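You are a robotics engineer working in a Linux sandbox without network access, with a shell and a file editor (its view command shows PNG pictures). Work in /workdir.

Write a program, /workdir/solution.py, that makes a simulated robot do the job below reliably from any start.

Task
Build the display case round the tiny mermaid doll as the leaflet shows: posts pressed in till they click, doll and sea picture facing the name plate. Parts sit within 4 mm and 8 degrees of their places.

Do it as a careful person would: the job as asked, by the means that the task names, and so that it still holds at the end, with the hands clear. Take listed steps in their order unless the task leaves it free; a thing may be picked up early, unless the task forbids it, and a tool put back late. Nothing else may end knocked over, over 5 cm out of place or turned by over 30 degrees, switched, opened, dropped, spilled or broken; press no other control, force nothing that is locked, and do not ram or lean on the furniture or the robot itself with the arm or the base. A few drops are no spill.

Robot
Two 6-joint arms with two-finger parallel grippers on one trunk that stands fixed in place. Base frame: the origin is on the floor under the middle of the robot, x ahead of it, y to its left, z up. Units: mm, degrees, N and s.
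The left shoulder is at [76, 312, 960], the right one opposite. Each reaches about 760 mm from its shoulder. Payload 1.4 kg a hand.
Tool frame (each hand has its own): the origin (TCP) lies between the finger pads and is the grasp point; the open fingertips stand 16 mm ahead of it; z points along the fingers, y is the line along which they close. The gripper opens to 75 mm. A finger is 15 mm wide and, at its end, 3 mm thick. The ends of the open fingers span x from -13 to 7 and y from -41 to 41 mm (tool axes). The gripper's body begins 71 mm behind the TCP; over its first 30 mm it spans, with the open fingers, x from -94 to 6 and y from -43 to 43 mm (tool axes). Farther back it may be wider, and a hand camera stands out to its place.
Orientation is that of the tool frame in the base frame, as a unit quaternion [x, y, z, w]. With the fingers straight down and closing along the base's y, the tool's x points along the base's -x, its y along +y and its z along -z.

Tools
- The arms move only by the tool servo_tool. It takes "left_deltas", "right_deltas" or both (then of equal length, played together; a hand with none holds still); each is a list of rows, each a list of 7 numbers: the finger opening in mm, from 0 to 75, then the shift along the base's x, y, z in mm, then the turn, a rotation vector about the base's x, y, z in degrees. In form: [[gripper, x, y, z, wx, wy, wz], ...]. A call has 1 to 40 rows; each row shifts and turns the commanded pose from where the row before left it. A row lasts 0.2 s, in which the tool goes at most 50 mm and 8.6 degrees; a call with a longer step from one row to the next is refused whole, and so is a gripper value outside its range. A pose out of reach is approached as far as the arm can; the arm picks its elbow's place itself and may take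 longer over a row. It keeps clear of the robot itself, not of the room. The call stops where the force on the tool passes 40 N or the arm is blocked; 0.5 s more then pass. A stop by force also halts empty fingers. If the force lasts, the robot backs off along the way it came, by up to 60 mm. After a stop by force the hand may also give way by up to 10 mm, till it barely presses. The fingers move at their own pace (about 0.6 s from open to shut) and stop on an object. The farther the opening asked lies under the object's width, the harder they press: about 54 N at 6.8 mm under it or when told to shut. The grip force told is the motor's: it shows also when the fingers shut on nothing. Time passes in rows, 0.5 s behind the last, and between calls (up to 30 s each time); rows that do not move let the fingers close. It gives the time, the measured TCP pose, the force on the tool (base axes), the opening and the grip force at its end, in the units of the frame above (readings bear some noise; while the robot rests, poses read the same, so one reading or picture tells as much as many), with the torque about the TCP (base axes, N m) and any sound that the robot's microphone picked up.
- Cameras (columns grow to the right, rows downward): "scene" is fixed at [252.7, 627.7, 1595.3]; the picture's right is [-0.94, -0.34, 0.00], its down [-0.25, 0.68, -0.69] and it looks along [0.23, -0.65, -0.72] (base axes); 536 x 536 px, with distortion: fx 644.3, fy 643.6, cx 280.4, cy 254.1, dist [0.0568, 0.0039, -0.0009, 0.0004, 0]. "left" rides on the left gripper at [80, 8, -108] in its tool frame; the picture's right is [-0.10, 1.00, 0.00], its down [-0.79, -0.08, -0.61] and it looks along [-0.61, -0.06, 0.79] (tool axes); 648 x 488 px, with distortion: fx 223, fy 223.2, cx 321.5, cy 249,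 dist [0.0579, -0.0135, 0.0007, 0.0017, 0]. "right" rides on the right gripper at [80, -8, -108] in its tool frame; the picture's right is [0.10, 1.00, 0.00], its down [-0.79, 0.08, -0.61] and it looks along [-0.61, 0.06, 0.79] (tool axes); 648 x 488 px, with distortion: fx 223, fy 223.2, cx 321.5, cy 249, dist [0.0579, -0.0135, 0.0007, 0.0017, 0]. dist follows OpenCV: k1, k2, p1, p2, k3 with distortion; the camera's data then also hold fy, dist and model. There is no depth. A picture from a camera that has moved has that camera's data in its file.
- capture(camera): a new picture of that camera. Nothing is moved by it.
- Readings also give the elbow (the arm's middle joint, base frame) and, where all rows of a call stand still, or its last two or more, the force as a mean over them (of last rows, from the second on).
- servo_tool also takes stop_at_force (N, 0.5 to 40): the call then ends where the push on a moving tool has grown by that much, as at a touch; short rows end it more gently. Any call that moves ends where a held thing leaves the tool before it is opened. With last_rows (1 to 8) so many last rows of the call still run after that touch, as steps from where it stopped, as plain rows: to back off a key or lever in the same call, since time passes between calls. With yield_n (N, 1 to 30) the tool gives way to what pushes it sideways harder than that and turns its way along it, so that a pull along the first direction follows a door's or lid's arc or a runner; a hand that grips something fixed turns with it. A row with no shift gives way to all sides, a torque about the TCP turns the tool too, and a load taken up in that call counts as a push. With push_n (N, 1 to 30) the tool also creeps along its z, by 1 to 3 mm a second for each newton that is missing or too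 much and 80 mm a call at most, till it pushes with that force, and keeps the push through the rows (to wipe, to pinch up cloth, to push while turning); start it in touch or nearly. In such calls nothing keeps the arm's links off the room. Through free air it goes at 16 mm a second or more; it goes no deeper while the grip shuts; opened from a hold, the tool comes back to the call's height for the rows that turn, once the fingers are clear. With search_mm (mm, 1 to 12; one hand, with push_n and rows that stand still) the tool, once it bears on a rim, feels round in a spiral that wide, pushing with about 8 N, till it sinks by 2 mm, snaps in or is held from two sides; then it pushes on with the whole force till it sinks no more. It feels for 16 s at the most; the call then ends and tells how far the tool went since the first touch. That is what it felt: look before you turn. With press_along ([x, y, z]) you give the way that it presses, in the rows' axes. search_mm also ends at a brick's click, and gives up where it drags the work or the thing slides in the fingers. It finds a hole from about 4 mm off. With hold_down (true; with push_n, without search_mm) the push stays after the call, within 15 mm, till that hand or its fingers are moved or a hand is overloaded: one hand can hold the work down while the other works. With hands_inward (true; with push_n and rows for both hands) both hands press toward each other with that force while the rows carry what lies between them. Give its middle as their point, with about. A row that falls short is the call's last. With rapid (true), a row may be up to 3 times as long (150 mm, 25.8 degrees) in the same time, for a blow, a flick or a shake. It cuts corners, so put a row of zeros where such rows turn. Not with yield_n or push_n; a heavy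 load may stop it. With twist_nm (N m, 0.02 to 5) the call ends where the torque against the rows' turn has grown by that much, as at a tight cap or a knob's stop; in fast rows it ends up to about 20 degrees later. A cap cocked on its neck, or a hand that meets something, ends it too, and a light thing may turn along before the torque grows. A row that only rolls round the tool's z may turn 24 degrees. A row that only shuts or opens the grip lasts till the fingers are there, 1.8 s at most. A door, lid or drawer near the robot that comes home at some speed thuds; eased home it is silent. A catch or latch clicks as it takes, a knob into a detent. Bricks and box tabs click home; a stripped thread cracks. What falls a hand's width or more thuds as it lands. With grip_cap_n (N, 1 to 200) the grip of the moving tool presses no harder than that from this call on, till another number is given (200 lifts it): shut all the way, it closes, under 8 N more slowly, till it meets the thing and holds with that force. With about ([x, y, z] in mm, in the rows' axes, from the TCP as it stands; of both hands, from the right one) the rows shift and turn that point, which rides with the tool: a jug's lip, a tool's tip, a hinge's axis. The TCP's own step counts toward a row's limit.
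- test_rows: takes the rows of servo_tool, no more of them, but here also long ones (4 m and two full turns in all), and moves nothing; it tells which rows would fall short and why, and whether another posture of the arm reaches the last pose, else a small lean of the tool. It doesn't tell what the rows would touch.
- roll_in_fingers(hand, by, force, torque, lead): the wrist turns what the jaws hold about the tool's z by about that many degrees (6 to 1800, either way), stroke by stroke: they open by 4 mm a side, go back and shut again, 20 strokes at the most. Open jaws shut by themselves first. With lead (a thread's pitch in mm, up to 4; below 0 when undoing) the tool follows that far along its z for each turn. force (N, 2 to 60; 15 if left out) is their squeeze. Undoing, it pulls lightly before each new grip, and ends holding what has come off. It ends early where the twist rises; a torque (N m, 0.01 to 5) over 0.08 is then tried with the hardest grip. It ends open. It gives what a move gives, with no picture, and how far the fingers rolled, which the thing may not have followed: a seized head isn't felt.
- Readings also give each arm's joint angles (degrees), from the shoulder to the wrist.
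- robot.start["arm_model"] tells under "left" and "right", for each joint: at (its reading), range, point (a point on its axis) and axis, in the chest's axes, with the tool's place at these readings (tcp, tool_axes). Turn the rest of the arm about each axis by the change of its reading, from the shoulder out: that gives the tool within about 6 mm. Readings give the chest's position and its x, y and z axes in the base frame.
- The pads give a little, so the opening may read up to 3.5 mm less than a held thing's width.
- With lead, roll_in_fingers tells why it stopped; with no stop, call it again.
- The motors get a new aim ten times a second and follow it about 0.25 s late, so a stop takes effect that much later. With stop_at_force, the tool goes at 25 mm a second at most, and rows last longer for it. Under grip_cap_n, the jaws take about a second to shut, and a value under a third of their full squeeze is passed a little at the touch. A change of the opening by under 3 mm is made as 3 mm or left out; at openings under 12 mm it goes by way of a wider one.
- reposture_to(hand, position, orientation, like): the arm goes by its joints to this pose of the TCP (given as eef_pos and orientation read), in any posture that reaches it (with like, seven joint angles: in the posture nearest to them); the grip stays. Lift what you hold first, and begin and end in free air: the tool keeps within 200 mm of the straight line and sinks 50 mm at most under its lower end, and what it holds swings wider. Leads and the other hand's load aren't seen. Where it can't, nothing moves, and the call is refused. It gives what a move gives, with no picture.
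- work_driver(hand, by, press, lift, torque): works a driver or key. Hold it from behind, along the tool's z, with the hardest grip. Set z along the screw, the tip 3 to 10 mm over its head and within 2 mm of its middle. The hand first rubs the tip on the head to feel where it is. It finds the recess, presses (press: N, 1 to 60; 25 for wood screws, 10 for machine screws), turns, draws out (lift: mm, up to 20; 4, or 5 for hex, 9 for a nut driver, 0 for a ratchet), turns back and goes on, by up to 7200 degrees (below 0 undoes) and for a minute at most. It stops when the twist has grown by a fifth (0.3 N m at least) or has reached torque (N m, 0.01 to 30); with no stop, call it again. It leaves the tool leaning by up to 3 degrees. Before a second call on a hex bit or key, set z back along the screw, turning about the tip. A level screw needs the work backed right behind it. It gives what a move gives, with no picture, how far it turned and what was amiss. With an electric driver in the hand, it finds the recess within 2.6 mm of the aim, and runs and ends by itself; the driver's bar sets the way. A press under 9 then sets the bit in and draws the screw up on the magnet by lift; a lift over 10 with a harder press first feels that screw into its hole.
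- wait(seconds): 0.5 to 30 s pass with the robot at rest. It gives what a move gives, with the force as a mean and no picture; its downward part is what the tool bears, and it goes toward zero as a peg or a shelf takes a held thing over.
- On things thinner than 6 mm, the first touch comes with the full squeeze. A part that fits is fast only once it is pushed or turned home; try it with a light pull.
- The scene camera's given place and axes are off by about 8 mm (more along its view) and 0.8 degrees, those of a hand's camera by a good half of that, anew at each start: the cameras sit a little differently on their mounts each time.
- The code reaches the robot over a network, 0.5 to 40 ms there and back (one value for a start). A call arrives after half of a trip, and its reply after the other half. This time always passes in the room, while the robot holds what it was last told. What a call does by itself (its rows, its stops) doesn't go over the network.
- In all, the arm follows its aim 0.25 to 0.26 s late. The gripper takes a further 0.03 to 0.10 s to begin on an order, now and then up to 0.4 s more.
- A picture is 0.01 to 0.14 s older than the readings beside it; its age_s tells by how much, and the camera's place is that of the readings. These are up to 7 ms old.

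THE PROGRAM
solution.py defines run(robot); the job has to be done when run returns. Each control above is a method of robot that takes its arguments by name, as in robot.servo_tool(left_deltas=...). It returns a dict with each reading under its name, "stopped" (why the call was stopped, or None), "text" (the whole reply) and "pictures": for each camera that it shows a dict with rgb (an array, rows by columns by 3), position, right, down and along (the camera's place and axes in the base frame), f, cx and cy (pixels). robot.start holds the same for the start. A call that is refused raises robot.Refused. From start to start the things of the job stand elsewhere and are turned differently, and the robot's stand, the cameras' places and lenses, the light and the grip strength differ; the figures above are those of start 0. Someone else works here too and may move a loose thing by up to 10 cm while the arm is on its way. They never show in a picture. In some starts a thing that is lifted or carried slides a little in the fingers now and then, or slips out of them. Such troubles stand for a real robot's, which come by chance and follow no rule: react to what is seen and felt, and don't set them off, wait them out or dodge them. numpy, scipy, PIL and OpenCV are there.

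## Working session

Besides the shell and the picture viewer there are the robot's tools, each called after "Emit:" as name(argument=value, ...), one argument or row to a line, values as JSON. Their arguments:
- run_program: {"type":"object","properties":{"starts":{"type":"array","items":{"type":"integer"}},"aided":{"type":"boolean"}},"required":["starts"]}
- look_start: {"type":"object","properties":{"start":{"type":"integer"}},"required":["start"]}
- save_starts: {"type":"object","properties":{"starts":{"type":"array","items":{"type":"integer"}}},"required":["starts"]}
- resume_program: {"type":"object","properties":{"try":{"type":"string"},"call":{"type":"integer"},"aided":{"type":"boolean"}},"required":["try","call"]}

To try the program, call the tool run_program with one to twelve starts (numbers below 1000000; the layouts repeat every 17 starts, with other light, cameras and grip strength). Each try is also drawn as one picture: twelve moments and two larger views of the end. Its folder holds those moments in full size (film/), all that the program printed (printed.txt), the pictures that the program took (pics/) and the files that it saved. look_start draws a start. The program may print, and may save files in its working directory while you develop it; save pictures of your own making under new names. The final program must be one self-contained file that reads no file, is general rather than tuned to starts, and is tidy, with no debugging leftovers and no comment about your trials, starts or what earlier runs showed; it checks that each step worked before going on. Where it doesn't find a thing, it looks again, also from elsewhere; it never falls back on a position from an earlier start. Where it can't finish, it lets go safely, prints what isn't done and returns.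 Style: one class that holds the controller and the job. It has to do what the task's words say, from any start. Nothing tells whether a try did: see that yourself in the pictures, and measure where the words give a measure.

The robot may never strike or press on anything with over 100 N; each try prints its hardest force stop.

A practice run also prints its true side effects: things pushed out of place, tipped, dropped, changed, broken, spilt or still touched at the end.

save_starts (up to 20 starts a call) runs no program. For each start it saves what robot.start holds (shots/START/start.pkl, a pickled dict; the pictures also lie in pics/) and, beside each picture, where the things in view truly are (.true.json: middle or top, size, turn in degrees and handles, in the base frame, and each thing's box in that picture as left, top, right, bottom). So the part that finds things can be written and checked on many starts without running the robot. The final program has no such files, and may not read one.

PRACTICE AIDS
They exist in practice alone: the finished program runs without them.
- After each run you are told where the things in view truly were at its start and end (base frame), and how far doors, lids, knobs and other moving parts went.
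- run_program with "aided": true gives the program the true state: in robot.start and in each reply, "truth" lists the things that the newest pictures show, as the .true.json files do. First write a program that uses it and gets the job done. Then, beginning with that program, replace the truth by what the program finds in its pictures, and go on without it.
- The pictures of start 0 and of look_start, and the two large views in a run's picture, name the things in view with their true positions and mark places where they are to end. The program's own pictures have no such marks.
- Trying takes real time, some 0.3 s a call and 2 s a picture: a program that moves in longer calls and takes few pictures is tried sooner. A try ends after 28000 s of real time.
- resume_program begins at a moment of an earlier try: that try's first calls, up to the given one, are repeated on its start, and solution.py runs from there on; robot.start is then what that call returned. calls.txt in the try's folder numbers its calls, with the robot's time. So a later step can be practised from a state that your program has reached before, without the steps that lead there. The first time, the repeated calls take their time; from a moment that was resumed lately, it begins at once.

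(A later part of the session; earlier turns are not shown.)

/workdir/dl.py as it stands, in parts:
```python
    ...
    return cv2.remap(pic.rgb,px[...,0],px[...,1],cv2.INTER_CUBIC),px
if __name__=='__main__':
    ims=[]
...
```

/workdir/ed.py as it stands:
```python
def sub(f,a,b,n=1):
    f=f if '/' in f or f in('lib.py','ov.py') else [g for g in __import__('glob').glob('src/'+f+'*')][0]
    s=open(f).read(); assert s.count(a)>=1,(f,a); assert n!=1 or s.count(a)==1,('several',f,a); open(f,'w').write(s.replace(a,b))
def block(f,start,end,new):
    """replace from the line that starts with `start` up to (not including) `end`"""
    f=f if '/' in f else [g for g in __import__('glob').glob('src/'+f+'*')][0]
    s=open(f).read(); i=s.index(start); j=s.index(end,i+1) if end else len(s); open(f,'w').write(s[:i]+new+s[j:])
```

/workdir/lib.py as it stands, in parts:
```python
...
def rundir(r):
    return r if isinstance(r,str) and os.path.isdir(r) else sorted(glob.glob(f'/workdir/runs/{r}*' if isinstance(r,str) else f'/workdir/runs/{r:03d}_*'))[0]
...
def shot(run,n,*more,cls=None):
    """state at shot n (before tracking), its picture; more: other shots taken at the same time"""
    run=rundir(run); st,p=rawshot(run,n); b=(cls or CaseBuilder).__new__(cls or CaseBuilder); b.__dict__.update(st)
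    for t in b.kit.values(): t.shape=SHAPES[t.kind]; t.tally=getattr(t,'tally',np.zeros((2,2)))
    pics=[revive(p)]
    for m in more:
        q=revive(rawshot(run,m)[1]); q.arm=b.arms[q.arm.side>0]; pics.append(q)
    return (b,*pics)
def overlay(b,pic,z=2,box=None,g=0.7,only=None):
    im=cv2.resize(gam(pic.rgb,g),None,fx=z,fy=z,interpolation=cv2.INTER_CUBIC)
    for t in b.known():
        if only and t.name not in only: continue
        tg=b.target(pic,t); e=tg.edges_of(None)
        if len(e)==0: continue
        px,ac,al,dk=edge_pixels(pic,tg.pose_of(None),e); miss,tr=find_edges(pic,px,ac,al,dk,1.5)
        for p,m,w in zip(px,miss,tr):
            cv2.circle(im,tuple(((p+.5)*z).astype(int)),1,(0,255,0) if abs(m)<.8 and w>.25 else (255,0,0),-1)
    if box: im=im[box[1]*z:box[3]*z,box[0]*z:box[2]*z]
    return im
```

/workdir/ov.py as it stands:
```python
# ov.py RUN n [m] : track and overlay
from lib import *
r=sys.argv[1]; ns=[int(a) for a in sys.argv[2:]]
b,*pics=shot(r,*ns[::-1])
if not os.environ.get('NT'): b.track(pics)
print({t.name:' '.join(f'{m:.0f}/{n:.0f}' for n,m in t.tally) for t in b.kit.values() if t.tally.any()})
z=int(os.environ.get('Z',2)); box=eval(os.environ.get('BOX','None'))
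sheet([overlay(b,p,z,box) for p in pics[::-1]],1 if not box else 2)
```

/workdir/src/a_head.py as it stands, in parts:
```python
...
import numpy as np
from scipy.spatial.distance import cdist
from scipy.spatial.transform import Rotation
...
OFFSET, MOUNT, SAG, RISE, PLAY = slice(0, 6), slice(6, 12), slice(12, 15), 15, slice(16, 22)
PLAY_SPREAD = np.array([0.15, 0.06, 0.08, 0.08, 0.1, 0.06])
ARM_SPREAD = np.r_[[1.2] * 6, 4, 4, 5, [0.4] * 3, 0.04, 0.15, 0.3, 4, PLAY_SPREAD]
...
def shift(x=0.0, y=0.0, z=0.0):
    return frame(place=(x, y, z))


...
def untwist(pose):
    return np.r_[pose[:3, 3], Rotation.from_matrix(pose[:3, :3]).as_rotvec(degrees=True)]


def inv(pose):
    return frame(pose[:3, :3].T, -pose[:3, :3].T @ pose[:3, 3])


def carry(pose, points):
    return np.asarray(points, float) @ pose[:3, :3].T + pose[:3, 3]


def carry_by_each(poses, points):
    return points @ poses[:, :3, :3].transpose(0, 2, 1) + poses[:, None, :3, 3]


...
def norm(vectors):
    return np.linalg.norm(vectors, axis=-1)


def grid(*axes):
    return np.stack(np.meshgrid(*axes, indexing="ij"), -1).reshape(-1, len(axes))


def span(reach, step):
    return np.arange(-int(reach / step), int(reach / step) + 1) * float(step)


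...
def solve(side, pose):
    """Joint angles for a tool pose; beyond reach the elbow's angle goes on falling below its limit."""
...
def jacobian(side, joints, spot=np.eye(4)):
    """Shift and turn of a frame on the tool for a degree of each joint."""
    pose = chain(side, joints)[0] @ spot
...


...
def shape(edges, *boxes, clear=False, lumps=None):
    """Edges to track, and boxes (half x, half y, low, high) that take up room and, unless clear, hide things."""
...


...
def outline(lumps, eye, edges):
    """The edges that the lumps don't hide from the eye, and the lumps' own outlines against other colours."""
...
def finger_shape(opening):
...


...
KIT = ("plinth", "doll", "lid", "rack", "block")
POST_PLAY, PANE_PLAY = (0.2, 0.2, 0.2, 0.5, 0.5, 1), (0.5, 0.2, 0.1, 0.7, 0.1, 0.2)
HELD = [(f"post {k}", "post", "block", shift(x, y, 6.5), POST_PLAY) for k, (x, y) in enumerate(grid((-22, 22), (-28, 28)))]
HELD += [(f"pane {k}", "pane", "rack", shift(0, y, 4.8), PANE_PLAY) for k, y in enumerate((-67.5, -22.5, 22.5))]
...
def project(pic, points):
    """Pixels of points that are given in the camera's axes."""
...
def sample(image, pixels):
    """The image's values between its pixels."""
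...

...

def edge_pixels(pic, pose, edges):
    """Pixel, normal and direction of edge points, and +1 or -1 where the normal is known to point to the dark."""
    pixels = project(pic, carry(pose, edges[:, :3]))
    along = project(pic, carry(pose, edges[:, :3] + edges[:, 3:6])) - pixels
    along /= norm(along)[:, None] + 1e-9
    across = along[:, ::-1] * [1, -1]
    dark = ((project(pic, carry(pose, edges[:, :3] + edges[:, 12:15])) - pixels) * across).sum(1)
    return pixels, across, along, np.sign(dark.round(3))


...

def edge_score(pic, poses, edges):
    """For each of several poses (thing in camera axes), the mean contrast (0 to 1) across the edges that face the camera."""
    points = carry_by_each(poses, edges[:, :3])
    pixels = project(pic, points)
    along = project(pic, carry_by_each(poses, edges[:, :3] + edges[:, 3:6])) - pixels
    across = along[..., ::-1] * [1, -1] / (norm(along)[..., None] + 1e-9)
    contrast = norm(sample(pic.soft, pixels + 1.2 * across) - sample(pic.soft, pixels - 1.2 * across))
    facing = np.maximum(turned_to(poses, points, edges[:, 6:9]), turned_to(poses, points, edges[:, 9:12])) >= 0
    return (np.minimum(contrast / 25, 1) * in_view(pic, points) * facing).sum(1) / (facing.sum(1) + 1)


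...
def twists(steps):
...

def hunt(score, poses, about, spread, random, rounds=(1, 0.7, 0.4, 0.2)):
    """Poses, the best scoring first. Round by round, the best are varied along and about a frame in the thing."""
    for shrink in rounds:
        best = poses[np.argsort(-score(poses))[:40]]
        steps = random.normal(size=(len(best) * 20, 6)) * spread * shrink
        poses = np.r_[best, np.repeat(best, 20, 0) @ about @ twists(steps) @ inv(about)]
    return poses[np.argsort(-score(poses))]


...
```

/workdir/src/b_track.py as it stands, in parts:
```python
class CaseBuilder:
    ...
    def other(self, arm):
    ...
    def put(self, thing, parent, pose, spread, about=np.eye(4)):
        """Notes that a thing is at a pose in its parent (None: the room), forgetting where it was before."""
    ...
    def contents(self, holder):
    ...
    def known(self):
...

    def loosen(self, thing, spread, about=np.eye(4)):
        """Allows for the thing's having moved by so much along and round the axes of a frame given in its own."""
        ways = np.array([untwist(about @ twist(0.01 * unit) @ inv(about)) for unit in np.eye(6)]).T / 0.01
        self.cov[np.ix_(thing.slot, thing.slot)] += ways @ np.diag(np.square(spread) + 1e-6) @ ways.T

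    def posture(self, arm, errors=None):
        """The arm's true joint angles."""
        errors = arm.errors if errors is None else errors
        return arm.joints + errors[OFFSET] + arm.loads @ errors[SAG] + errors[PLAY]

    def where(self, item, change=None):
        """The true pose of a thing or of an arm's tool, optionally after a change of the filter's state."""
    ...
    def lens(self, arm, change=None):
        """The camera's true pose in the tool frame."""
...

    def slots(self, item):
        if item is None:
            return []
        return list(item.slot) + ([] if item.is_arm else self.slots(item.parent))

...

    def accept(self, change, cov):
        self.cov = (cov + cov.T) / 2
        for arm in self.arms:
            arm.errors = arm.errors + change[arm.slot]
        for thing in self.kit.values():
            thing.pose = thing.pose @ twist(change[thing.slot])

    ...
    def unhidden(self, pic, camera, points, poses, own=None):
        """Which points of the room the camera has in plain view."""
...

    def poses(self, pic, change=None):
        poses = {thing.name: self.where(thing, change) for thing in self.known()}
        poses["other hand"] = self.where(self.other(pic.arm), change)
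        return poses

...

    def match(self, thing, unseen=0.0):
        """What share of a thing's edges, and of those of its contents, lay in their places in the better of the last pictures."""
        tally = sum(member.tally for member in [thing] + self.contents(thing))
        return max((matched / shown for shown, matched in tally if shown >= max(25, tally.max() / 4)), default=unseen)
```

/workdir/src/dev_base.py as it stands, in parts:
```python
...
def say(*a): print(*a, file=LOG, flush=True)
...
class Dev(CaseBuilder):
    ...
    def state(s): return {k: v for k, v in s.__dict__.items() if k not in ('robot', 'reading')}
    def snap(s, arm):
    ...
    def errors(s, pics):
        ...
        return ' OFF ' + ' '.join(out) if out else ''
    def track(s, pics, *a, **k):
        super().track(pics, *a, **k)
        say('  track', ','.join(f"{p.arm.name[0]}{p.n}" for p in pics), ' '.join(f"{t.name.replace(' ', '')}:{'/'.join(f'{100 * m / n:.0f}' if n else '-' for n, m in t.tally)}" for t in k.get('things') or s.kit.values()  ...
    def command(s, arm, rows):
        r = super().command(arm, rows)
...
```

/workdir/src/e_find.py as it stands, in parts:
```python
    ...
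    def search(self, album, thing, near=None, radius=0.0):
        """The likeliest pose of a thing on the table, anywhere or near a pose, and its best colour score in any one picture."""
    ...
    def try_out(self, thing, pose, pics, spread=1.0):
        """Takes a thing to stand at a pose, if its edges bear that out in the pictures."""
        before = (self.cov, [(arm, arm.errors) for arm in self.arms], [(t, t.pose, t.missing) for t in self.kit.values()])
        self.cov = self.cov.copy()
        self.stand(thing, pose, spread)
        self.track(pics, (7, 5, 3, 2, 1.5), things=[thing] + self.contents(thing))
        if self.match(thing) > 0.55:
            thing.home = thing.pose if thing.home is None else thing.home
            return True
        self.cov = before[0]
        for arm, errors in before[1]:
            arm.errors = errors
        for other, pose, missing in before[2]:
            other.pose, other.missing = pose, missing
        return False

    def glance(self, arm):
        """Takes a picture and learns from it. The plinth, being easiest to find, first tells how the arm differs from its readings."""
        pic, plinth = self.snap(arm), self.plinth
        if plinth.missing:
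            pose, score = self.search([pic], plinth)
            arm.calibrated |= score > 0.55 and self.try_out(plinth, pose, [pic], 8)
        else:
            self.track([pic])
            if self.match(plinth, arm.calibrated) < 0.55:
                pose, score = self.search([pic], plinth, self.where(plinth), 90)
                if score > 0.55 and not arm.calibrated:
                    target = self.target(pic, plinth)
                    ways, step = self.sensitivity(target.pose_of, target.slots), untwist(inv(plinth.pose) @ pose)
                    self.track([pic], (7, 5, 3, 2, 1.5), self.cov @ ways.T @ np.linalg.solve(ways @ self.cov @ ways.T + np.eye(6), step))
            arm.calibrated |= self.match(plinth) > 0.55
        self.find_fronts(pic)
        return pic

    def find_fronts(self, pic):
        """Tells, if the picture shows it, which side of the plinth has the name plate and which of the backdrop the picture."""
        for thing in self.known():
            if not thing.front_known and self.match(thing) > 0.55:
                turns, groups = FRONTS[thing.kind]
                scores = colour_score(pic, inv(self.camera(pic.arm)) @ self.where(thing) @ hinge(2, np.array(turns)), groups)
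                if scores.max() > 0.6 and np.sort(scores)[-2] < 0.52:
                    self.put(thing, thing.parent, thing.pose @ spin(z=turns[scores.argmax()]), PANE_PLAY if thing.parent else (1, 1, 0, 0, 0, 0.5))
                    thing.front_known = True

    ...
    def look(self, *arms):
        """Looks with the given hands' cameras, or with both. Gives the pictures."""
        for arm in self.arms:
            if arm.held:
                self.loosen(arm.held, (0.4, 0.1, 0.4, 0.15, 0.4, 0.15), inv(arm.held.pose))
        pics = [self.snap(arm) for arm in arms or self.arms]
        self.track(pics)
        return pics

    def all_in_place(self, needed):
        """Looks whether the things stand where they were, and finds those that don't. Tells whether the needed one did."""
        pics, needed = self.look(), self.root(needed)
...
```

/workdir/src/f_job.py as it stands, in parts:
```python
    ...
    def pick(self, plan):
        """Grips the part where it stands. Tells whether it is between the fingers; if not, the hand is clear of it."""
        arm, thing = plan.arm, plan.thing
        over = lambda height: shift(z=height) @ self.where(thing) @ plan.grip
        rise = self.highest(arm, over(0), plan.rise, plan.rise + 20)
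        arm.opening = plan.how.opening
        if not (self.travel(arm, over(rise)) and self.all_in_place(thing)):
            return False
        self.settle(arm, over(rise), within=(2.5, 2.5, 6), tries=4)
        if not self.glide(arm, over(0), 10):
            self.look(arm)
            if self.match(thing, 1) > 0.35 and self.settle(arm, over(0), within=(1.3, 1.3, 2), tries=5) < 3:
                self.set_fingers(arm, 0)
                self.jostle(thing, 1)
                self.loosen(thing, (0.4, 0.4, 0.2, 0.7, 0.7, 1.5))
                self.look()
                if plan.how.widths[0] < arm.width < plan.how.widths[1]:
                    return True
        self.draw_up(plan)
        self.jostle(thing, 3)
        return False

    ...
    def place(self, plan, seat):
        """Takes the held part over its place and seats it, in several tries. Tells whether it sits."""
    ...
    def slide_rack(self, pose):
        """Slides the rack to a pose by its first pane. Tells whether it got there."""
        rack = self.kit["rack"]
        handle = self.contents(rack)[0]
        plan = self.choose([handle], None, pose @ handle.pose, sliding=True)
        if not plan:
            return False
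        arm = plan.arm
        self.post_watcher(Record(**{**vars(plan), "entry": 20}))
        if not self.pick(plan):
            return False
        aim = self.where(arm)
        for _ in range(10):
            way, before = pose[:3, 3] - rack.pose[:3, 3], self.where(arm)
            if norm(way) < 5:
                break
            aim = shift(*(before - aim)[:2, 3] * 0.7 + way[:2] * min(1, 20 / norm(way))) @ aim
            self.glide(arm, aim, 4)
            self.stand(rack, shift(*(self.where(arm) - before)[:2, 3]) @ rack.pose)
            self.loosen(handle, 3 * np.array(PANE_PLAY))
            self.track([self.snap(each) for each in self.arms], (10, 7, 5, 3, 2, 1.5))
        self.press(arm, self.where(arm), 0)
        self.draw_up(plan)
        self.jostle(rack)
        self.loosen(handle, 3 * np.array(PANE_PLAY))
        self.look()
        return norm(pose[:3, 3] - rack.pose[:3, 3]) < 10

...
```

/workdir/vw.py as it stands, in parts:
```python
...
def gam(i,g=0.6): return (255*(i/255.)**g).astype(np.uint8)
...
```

```bash
cd /workdir && cp -r src src_v1 && python3 - <<'EOF'
from ed import *
sub('a_head','from scipy.spatial.distance','from scipy.ndimage import gaussian_filter1d\nfrom scipy.spatial.distance')
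sub('a_head','''def carry(pose, points):''','''def adjoint(pose):
    """Maps a small twist of a frame in its own axes to the same motion in the axes that its pose is given in."""
    turn = pose[:3, :3]
    return np.block([[turn, np.radians(np.cross(pose[:3, 3], turn.T).T)], [0 * turn, turn]])


def carry(pose, points):''')
block('a_head','def edge_pixels(','def edge_score(','''def edge_peaks(pic, pose, edges, reach):
    """Looks across edge points, so many pixels either way and in half pixels.

    Gives how they move across with a twist of the thing, and the places and strengths of the picture's edges.
    """
    pixels = project(pic, carry(pose, edges[:, :3]))
    along = project(pic, carry(pose, edges[:, :3] + edges[:, 3:6])) - pixels
    along /= norm(along)[:, None] + 1e-9
    across = along[:, ::-1] * [1, -1]
    dark = ((project(pic, carry(pose, edges[:, :3] + edges[:, 12:15])) - pixels) * across).sum(1).round(3)
    slope = ((project(pic, carry_by_each(pose @ NUDGES, edges[:, :3])) - pixels) * across).sum(2).T / 0.01
    steps = span(reach + 1, 0.5)
    line = pixels[:, None] + steps[:, None] * across[:, None]
    profile = sum(sample(pic.soft, line + k * along[:, None]) for k in (-1, 0, 1)) / 3
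    rise = profile[:, 2:] - profile[:, :-2]
    strength = norm(rise)
    a, b, c = strength[:, :-2], strength[:, 1:-1], strength[:, 2:]
    peak = (b >= a) & (b > c) & (rise.sum(2)[:, 1:-1] * dark[:, None] <= 0)
    return slope, steps[2:-2] + peak * 0.25 * (a - c) / np.minimum(a - 2 * b + c, -1e-6), peak * b


def trust(strengths):
    return np.clip((strengths - 3) / 8, 0, 1)


def best_alignment(ways, places, strengths, random):
    """The mix of ways (columns, of unit spread) that brings most points onto edges, sought from many starts."""
    rows, middle = np.arange(len(ways)), places.shape[1] // 2

    def read(table, mixes):
        return table[rows, np.clip((2 * mixes @ ways.T + middle + 0.5).astype(int), 0, 2 * middle)]

    def ranked(mixes, density):
        merit = read(np.minimum(density, 1), mixes).sum(1) - 2 * (mixes ** 2).sum(1)
        return mixes[np.argsort(-merit)]

    mixes = random.normal(size=(1200, ways.shape[1])) * random.uniform(0.4, 1.6, (1200, 1))
    for blur, count in ((2, 40), (1.2, 24), (0.7, 12)):
        density, moment = (5 * blur * gaussian_filter1d(trust(strengths) * each, 2 * blur, mode="constant") for each in (1, places))
        mixes = np.r_[ranked(mixes, density - 0.4 * gaussian_filter1d(density, 10))[:count], 0 * mixes[:1]]
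        for _ in range(3):
            weighted = ways.T * read(density / (density + 0.3), mixes)[:, None] / (2 * blur) ** 2
            pull = weighted @ read(moment / (density + 1e-6), mixes)[..., None]
            mixes = np.linalg.solve(weighted @ ways + np.eye(ways.shape[1]), pull)[..., 0]
    return ranked(mixes, density)[0]


''')
sub('a_head','''def hunt(''','''NUDGES = twists(0.01 * np.eye(6))


def hunt(''')
sub('a_head','''PLAY_SPREAD = np''','''PLAY_SPREAD = np''')
sub('a_head','''POST_PLAY, PANE_PLAY = (0.2, 0.2, 0.2, 0.5, 0.5, 1), (0.5, 0.2, 0.1, 0.7, 0.1, 0.2)
''','''POST_PLAY, PANE_PLAY = (0.2, 0.2, 0.2, 0.5, 0.5, 1), (0.5, 0.2, 0.1, 0.7, 0.1, 0.2)
''')
block('b_track','    def loosen(self','    def posture(','''    def doubt(self, item, spread, about=np.eye(4)):
        """The covariance of a thing's moving by so much along and round the axes of a frame in it, or of an arm's joints."""
        cov, ways = np.zeros_like(self.cov), adjoint(about)
        cov[np.ix_(item.slot[:6], item.slot[:6])] = ways @ np.diag(np.square(spread) + 1e-6) @ ways.T
        return cov

    def loosen(self, thing, spread, about=np.eye(4)):
        self.cov = self.cov + self.doubt(thing, spread, about)

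    def mishap(self, thing):
        """The covariance of what may happen to a thing unnoticed: a push, a slide in the fingers or a tilt in its slot."""
        if thing.parent is None:
            return self.doubt(thing, (5, 5, 0, 0, 0, 10 if thing.shape.lumps else 4))
        if thing.parent.is_arm:
            return self.doubt(thing, (3, 0.5, 3, 2, 6, 2), inv(thing.pose))
        return self.doubt(thing, (1.5, 1.5, 1, 2.5, 2, 3))

''')
block('b_track','    def slots(self','    def accept(','''    def ways(self, item):
        """How a thing, or an arm's tool, moves in the room with each quantity of the filter."""
        if item is None:
            return np.zeros((6, len(self.cov)))
        if item.is_arm:
            ways, joints = self.ways(None), adjoint(shift(*self.where(item)[:3, 3])) @ jacobian(item.side, self.posture(item))
            ways[:, item.slot] = np.c_[joints, np.zeros((6, 6)), joints @ item.loads, np.eye(6)[2], joints]
            return ways
        ways = self.ways(item.parent)
        ways[:, item.slot] = adjoint(self.where(item))
        return ways

    def camera_ways(self, arm):
        ways = self.ways(arm)
        ways[:, arm.slot[MOUNT]] = adjoint(self.camera(arm))
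        return ways

''')
block('b_track','    def poses(self','    def match(','''    def poses(self, pic):
        return {**{thing.name: self.where(thing) for thing in self.known()}, "other hand": self.where(self.other(pic.arm))}

    def targets(self, pic, things):
        """For each of the things that shows in the picture: its edges in view and how its pose there follows the state."""
        camera, camera_ways, poses, targets = self.camera(pic.arm), self.camera_ways(pic.arm), self.poses(pic), []
        for thing in things:
            edges, back = thing.shape.edges, inv(poses[thing.name])
            eye = carry(back, camera[:3, 3])
            sight = eye - edges[:, :3]
            facing = np.maximum((sight * edges[:, 6:9]).sum(1), (sight * edges[:, 9:12]).sum(1)) > 0.03 * norm(sight)
            edges = edges[facing & (norm(sight) < 650)]
            if thing.shape.lumps:
                edges = outline(thing.shape.lumps, eye, edges)
            edges = edges[self.unhidden(pic, camera, carry(poses[thing.name], edges[:, :3]), poses, thing)]
            if len(edges) >= 12:
                targets.append(Record(thing=thing, edges=edges, ways=adjoint(back) @ (self.ways(thing) - camera_ways),
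                                      pose_of=lambda change, thing=thing: inv(self.camera(pic.arm, change)) @ self.where(thing, change)))
        return targets

    def scout(self, pic, targets, cov):
        """A first change of state that brings the targets' edges onto the picture's, from as far as the covariance allows."""
        unchanged = np.zeros(len(cov))
        values, vectors = np.linalg.eigh(cov)
        root = vectors * np.sqrt(np.maximum(values, 0))
        every = 1 + sum(len(target.edges) for target in targets) // 500
        look = lambda reach: [edge_peaks(pic, target.pose_of(unchanged), target.edges[::every], reach) for target in targets]
        ways = np.vstack([slope @ target.ways for target, (slope, _, _) in zip(targets, look(0))]) @ root
        spread = np.percentile(norm(ways), 90)
        if spread < 0.6:
            return unchanged
        values, vectors = np.linalg.eigh(ways.T @ ways / len(ways))
        vectors = vectors[:, values > 0.01]
        _, places, strengths = map(np.vstack, zip(*look(min(3 * spread + 3, 30))))
        return root @ vectors @ best_alignment(ways @ vectors, places, strengths, self.random)

    def fit(self, pic, targets, prior, start=None):
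        """Fits the state to the targets' edges. Gives its change, its covariance and the share of edge points in place."""
        change = self.scout(pic, targets, prior) if start is None else start
        owners = np.repeat(range(len(targets)), [len(target.edges) for target in targets])
        for reach in (2.5, 1.5):
            found = [edge_peaks(pic, target.pose_of(change), target.edges, reach) for target in targets]
            slopes, places, strengths = map(np.vstack, zip(*found))
            slopes = np.vstack([slopes[owners == k] @ target.ways for k, target in enumerate(targets)])
            best = np.arange(len(slopes)), (np.sqrt(strengths) * np.exp(-0.5 * (places / (0.8 * reach)) ** 2)).argmax(1)
            miss, weight = places[best] + slopes @ change, trust(strengths[best])
            for scale in np.array([1, 0.6, 0.4, 0.4]) * reach:
                weighted = slopes.T * (weight / (1 + ((miss - slopes @ change) / scale) ** 2) ** 2)
                cov = np.linalg.solve(np.eye(len(prior)) + prior @ (weighted @ slopes), prior)
                change = cov @ (weighted @ miss)
        matched = (np.abs(miss - slopes @ change) < 0.8) * np.minimum(2 * weight, 1)
        return Record(change=change, cov=cov, prior=prior, share=matched.mean(),
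                      shares=np.bincount(owners, matched) / np.bincount(owners))

    def fit_or_doubt(self, pic, targets, doubt):
        """Fits the state; where that goes badly, and clearly better with a further doubt, it gives the latter fit."""
        plain = self.fit(pic, targets, self.cov)
        if plain.share > 0.78:
            return plain
        loose = self.fit(pic, targets, self.cov + doubt)
        needed = plain.share + 0.05 + 10 / sum(len(target.edges) for target in targets)
        return loose if loose.share > max(needed, 0.55) else plain

    def calibrate_camera(self, pic):
        """Finds where the camera sits from the outline of its own fingers."""
        arm, edges = pic.arm, finger_shape(pic.arm.width).edges
        pic.masked[:] = 0
        steps = grid(span(13, 1), span(13, 1), span(16, 2))
        arm.errors[MOUNT][:3] = steps[edge_score(pic, twists(np.c_[-steps, 0 * steps]) @ inv(arm.mount), edges[::2]).argmax()]
        fingers = Record(edges=edges, pose_of=lambda change: inv(self.lens(arm, change)),
                         ways=adjoint(inv(self.where(arm))) @ (self.ways(arm) - self.camera_ways(arm)))
        fit = self.fit(pic, [fingers], self.cov, np.zeros(len(self.cov)))
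        if fit.share > 0.6:
            self.accept(fit.change, fit.cov)

    def track(self, pic, things=None):
        """Updates the state from a picture: from all that matches well together, then from each other thing by itself.

        Tallies in each thing the edge points that showed to this camera and those that matched.
        """
        things, side = things or self.known(), int(pic.arm.side > 0)
        for thing in things:
            thing.tally[side] = 0
        targets = self.targets(pic, things)
        if not targets:
            return
        doubts = [self.mishap(root) / 4 for root in self.known() if root.parent is None and root.name in [self.root(t.thing).name for t in targets]]
        fit = self.fit_or_doubt(pic, targets, self.doubt(pic.arm, [0.35] * 6) + sum(doubts))
        good = [target for target, share in zip(targets, fit.shares) if share > 0.7]
        rest = [target.thing for target, share in zip(targets, fit.shares) if share <= 0.7]
        for target, share in zip(targets, fit.shares):
            target.thing.tally[side] = len(target.edges) * np.array([1, share])
        if good:
            fit = self.fit(pic, good, fit.prior, fit.change) if rest else fit
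            self.accept(fit.change, fit.cov)
        for thing in rest:
            for target in self.targets(pic, [thing]):
                fit = self.fit_or_doubt(pic, [target], self.mishap(thing))
                thing.tally[side] = len(target.edges) * np.array([1, fit.share])
                if fit.share > 0.55:
                    self.accept(fit.change, fit.cov)

''')
# users
sub('e_find','''        self.track(pics, (7, 5, 3, 2, 1.5), things=[thing] + self.contents(thing))
''','''        for member in [thing] + self.contents(thing):
            member.tally[:] = 0
        for pic in pics:
            self.track(pic, [thing] + self.contents(thing))
''')
block('e_find','    def glance(','    def find_fronts(','''    def glance(self, arm):
        """Takes a picture and learns from it. The plinth, being easiest to find, first tells how the arm differs from its readings."""
        pic, plinth = self.snap(arm), self.plinth
        for thing in self.kit.values():
            thing.tally[:] = 0
        if arm.calibrated:
            self.track(pic)
        elif plinth.missing:
            pose, score = self.search([pic], plinth)
            arm.calibrated = score > 0.55 and self.try_out(plinth, pose, [pic], 8)
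        else:
            pose, score = self.search([pic], plinth, plinth.pose, 90)
            if score > 0.55:
                ways = adjoint(inv(plinth.pose)) @ (self.ways(plinth) - self.camera_ways(arm))
                gain = self.cov @ ways.T @ np.linalg.inv(ways @ self.cov @ ways.T + 9 * np.eye(6))
                self.accept(gain @ untwist(inv(plinth.pose) @ pose), self.cov - gain @ ways @ self.cov)
                self.track(pic)
                arm.calibrated = self.match(plinth) > 0.6
        self.find_fronts(pic)
        return pic

''')
sub('e_find','''        pics = [self.snap(arm) for arm in arms or self.arms]
        self.track(pics)
''','''        pics = [self.snap(arm) for arm in arms or self.arms]
        for thing in self.kit.values():
            thing.tally[:] = 0
        for pic in sorted(pics, key=lambda pic: not pic.arm.held):
            self.track(pic)
''')
sub('f_job','''            self.track([self.snap(each) for each in self.arms], (10, 7, 5, 3, 2, 1.5))''','''            self.look()''')
sub('dev_base','''    def track(s, pics, *a, **k):
        super().track(pics, *a, **k)
        say('  track', ','.join(f"{p.arm.name[0]}{p.n}" for p in pics), ' '.join(f"{t.name.replace(' ', '')}:{'/'.join(f'{100 * m / n:.0f}' if n else '-' for n, m in t.tally)}" for t in k.get('things') or s.kit.values() if t.tally.any()) + s.errors(pics))
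''','''    def track(s, pic, things=None):
        s.loose = []; super().track(pic, things); i = int(pic.arm.side > 0)
        say('  track', f"{pic.arm.name[0]}{pic.n}", ' '.join(f"{t.name.replace(' ', '')}:{100 * t.tally[i, 1] / t.tally[i, 0]:.0f}" for t in things or s.kit.values() if t.tally[i, 0]), *s.loose, s.errors([pic]))
    def fit_or_doubt(s, pic, targets, doubt):
        r = super().fit_or_doubt(pic, targets, doubt)
        if r.prior is not s.cov: s.loose.append('LOOSE:' + (targets[0].thing.name + str(r.change[targets[0].thing.slot].round().astype(int)) if len(targets) == 1 else 'all'))
        return r
''')
block('lib.py','def overlay(',None,'''def overlay(b,pic,z=2,box=None,g=0.7,only=None):
    im=cv2.resize(gam(pic.rgb,g),None,fx=z,fy=z,interpolation=cv2.INTER_CUBIC)
    for tg in b.targets(pic,b.known()):
        if only is not None and tg.thing.name not in only: continue
        P=tg.pose_of(None); px=project(pic,carry(P,tg.edges[:,:3])); _,pl,st=edge_peaks(pic,P,tg.edges,1)
        for p,ok in zip(px,((np.abs(pl)<.8)*trust(st)).max(1)>.25):
            cv2.circle(im,tuple(((p+.5)*z).astype(int)),1,(0,255,0) if ok else (255,0,0),-1)
    if box: im=im[box[1]*z:box[3]*z,box[0]*z:box[2]*z]
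    return im
''') if 0 else None
s=open('lib.py').read(); s=s[:s.index('def overlay(')]+'''def overlay(b,pic,z=2,box=None,g=0.7,only=None):
    im=cv2.resize(gam(pic.rgb,g),None,fx=z,fy=z,interpolation=cv2.INTER_CUBIC)
    for tg in b.targets(pic,b.known()):
        if only is not None and tg.thing.name not in only: continue
        P=tg.pose_of(None); px=project(pic,carry(P,tg.edges[:,:3])); _,pl,st=edge_peaks(pic,P,tg.edges,1)
        for p,ok in zip(px,((np.abs(pl)<.8)*trust(st)).max(1)>.25):
            cv2.circle(im,tuple(((p+.5)*z).astype(int)),1,(0,255,0) if ok else (255,0,0),-1)
    if box: im=im[box[1]*z:box[3]*z,box[0]*z:box[2]*z]
    return im
def devclass():
    src=open('/workdir/src/dev_base.py').read().replace("LOG = open('log.txt', 'w')","LOG = sys.stdout"); exec(src,globals()); return Dev
'''
open('lib.py','w').write(s)
sub('ov.py',"b.track(pics)","[b.track(p) for p in pics]")
EOF
cat > rp.py <<'EOF'
# rp.py RUN first last : replay tracking over shots with the present tracker; parent changes / finds are copied from the saved states
from lib import *
Dev=devclass()
def replay(run,first,last):
    run=rundir(run); b,pic=shot(run,first,cls=Dev); prev=None
    for n in range(first,last+1):
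        if not os.path.exists(f'{run}/shot{n+1:03d}.pkl'): break
        o,pic=shot(run,n); nx,_=shot(run,n+1)
        for a,oa in zip(b.arms,o.arms):
            kept=np.exp(-np.abs(oa.joints-a.joints)/.3); sl=a.slot[PLAY]; a.errors[PLAY]*=kept; b.cov[sl]*=kept[:,None]; b.cov[:,sl]*=kept; b.cov[sl,sl]+=(1-kept**2)*PLAY_SPREAD**2
            a.joints,a.loads,a.width=oa.joints,oa.loads,oa.width
        pic.arm=b.arms[pic.arm.side>0]; b.seen=b.seen or {}
        for t in pic.truth or []: b.seen[t['name']]=t
        nm=lambda p: p and p.name
        for k,t in b.kit.items():
            u=o.kit[k]
            if nm(u.parent)!=nm(t.parent):
                if u.parent.is_arm:
                    a=b.arms[u.parent.side>0]; a.held=b.put(t,a,u.pose,(1.2,.5,1.2,.7,1.5,.7),inv(u.pose))
                else:
                    t.parent.held=None; b.put(t,b.kit[u.parent.name],u.pose,(1,1,1.5,1,1,1.5))
        for a in b.arms:
            if a.held: b.loosen(a.held,(.3,.1,.3,.1,.3,.1),inv(a.held.pose))
        t0=time.process_time()
        b.snap=lambda arm:pic
        if not pic.arm.calibrated: b.glance(pic.arm)
        else: b.track(pic)
        for k in KIT:
            if b.kit[k].missing and not nx.kit[k].missing:
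                b.try_out(b.kit[k],b.plinth.pose@inv(nx.plinth.pose)@nx.kit[k].pose,[pic])
        if os.environ.get('T'): print('   cpu',round(time.process_time()-t0,2))
    return b
if __name__=='__main__': replay(sys.argv[1],int(sys.argv[2]),int(sys.argv[3]))
EOF
T=1 python3 rp.py 019_start1 3 26 | cut -c1-300
```

```text
search((pic3),plinth) -> ([445.7 104.1 730. ]y-10,0.61) cpu1 
  track r3 plinth:87 
try_out(plinth,[445.7 104.1 730. ]y-10,(pic3),8) -> True cpu0 
   cpu 0.79
search((pic4),plinth,[435.9  81.9 730. ]y-9,90) -> ([406.5  68.6 730. ]y-6,0.89) cpu1 
  track l4 plinth:94 
   cpu 0.64
  track r5 plinth:90 
   cpu 0.06
  track l6 plinth:90 
   cpu 0.08
  track r7 plinth:66 
  track r7 doll:87 
try_out(doll,[362.1 -43.7 730. ]y-67,(pic7)) -> True cpu0 
   cpu 0.23
  track r8 plinth:88 doll:65 
  track r8 lid:86 
try_out(lid,[616.  -46.4 730. ]y-8,(pic8)) -> True cpu0 
   cpu 0.16
  track l9 plinth:97 doll:84 lid:98 
  track l9 rack:79 pane0:69 pane1:61 pane2:70 backdrop:90 
try_out(rack,[516.4 226.  730. ]y-112,(pic9)) -> True cpu0 
   cpu 0.34
  track r10 plinth:63 doll:80 lid:67 rack:72 pane0:81 backdrop:61 
  track r10 block:80 post0:82 post1:78 post2:84 post3:77 
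try_out(block,[464.  -68.2 730. ]y-101,(pic10)) -> True cpu0 
   cpu 0.43
  track l11 plinth:98 doll:76 lid:82 block:89 post0:89 post1:82 post2:50 post3:80 
   cpu 0.18
  track r12 plinth:89 lid:92 rack:82 block:74 post0:36 post1:86 post2:73 post3:89 pane0:55 pane1:58 pane2:46 backdrop:76 LOOSE:post 1[0 0 0 1 1 0] 
   cpu 0.58
  track l13 plinth:88 doll:84 lid:91 block:96 post0:97 post1:77 post3:90 
   cpu 0.11
  track l14 plinth:100 doll:78 lid:96 block:82 post0:79 post1:95 post3:82 LOOSE:all LOOSE:post 1[ 1 -1  0 -2 -2  0] LOOSE:post 3[ 0 -1  0 -2  0  2] 
   cpu 0.35
  track r15 plinth:88 lid:100 rack:81 block:93 post0:67 post1:84 post2:88 post3:88 pane0:65 pane1:62 pane2:49 backdrop:77 LOOSE:post 1[0 0 0 1 1 1] LOOSE:post 2[ 0  0  0 -1  0  1] 
   cpu 0.57
  track l16 plinth:100 doll:76 lid:85 block:86 post0:98 post1:96 post2:92 post3:80 LOOSE:post 3[0 1 0 2 0 0]  OFF post 0[ 0. -3. -3.]y-1t1
   cpu 0.18
  track r17 plinth:86 lid:100 rack:81 block:87 post0:93 post1:84 post2:87 post3:96 pane0:58 pane1:62 pane2:51 backdrop:77 LOOSE:all LOOSE:post 2[0 0 0 0 1 0]  OFF post 0[ 1. -3. -3.]y-1t1
   cpu 0.44
  track l18 plinth:98 lid:96 rack:88 block:88 post0:98 post1:96 post2:96 post3:97 pane0:65 pane1:65 pane2:62 backdrop:61  OFF post 0[ 4. -1. -4.]y-0t0
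   cpu 0.34
  track r19 plinth:89 lid:100 rack:87 block:79 post0:67 post1:83 post2:95 post3:98 pane0:58 pane1:75 pane2:50 backdrop:78 LOOSE:post 0[-5  4  4  2  1  1] 
   cpu 0.31
  track l20 plinth:100 lid:96 rack:89 block:86 post0:94 post1:94 post2:93 post3:97 pane0:83 pane1:62 pane2:57 backdrop:58 
   cpu 0.34
  track r21 plinth:90 lid:100 rack:83 block:76 post0:73 post1:80 post2:94 post3:98 pane0:51 pane1:81 pane2:50 backdrop:76 
   cpu 0.26
  track l22 plinth:98 lid:95 rack:89 block:88 post0:95 post1:93 post2:93 post3:97 pane0:60 pane1:62 pane2:57 backdrop:61 
   cpu 0.38
  track r23 plinth:90 lid:100 rack:85 block:80 post0:73 post1:81 post2:93 post3:97 pane0:49 pane1:84 pane2:46 backdrop:79 
   cpu 0.23
  track l24 plinth:100 lid:97 rack:88 block:88 post0:95 post1:95 post2:93 post3:97 pane0:73 pane1:64 pane2:61 backdrop:62 
   cpu 0.34
  track r25 plinth:87 lid:100 rack:83 block:69 post0:68 post1:77 post2:91 post3:93 pane0:54 pane1:80 pane2:50 backdrop:78 
   cpu 0.31
  track l26 plinth:100 lid:96 rack:89 block:88 post0:97 post1:95 post2:94 post3:97 pane0:85 pane1:60 pane2:58 backdrop:64 
   cpu 0.34
```

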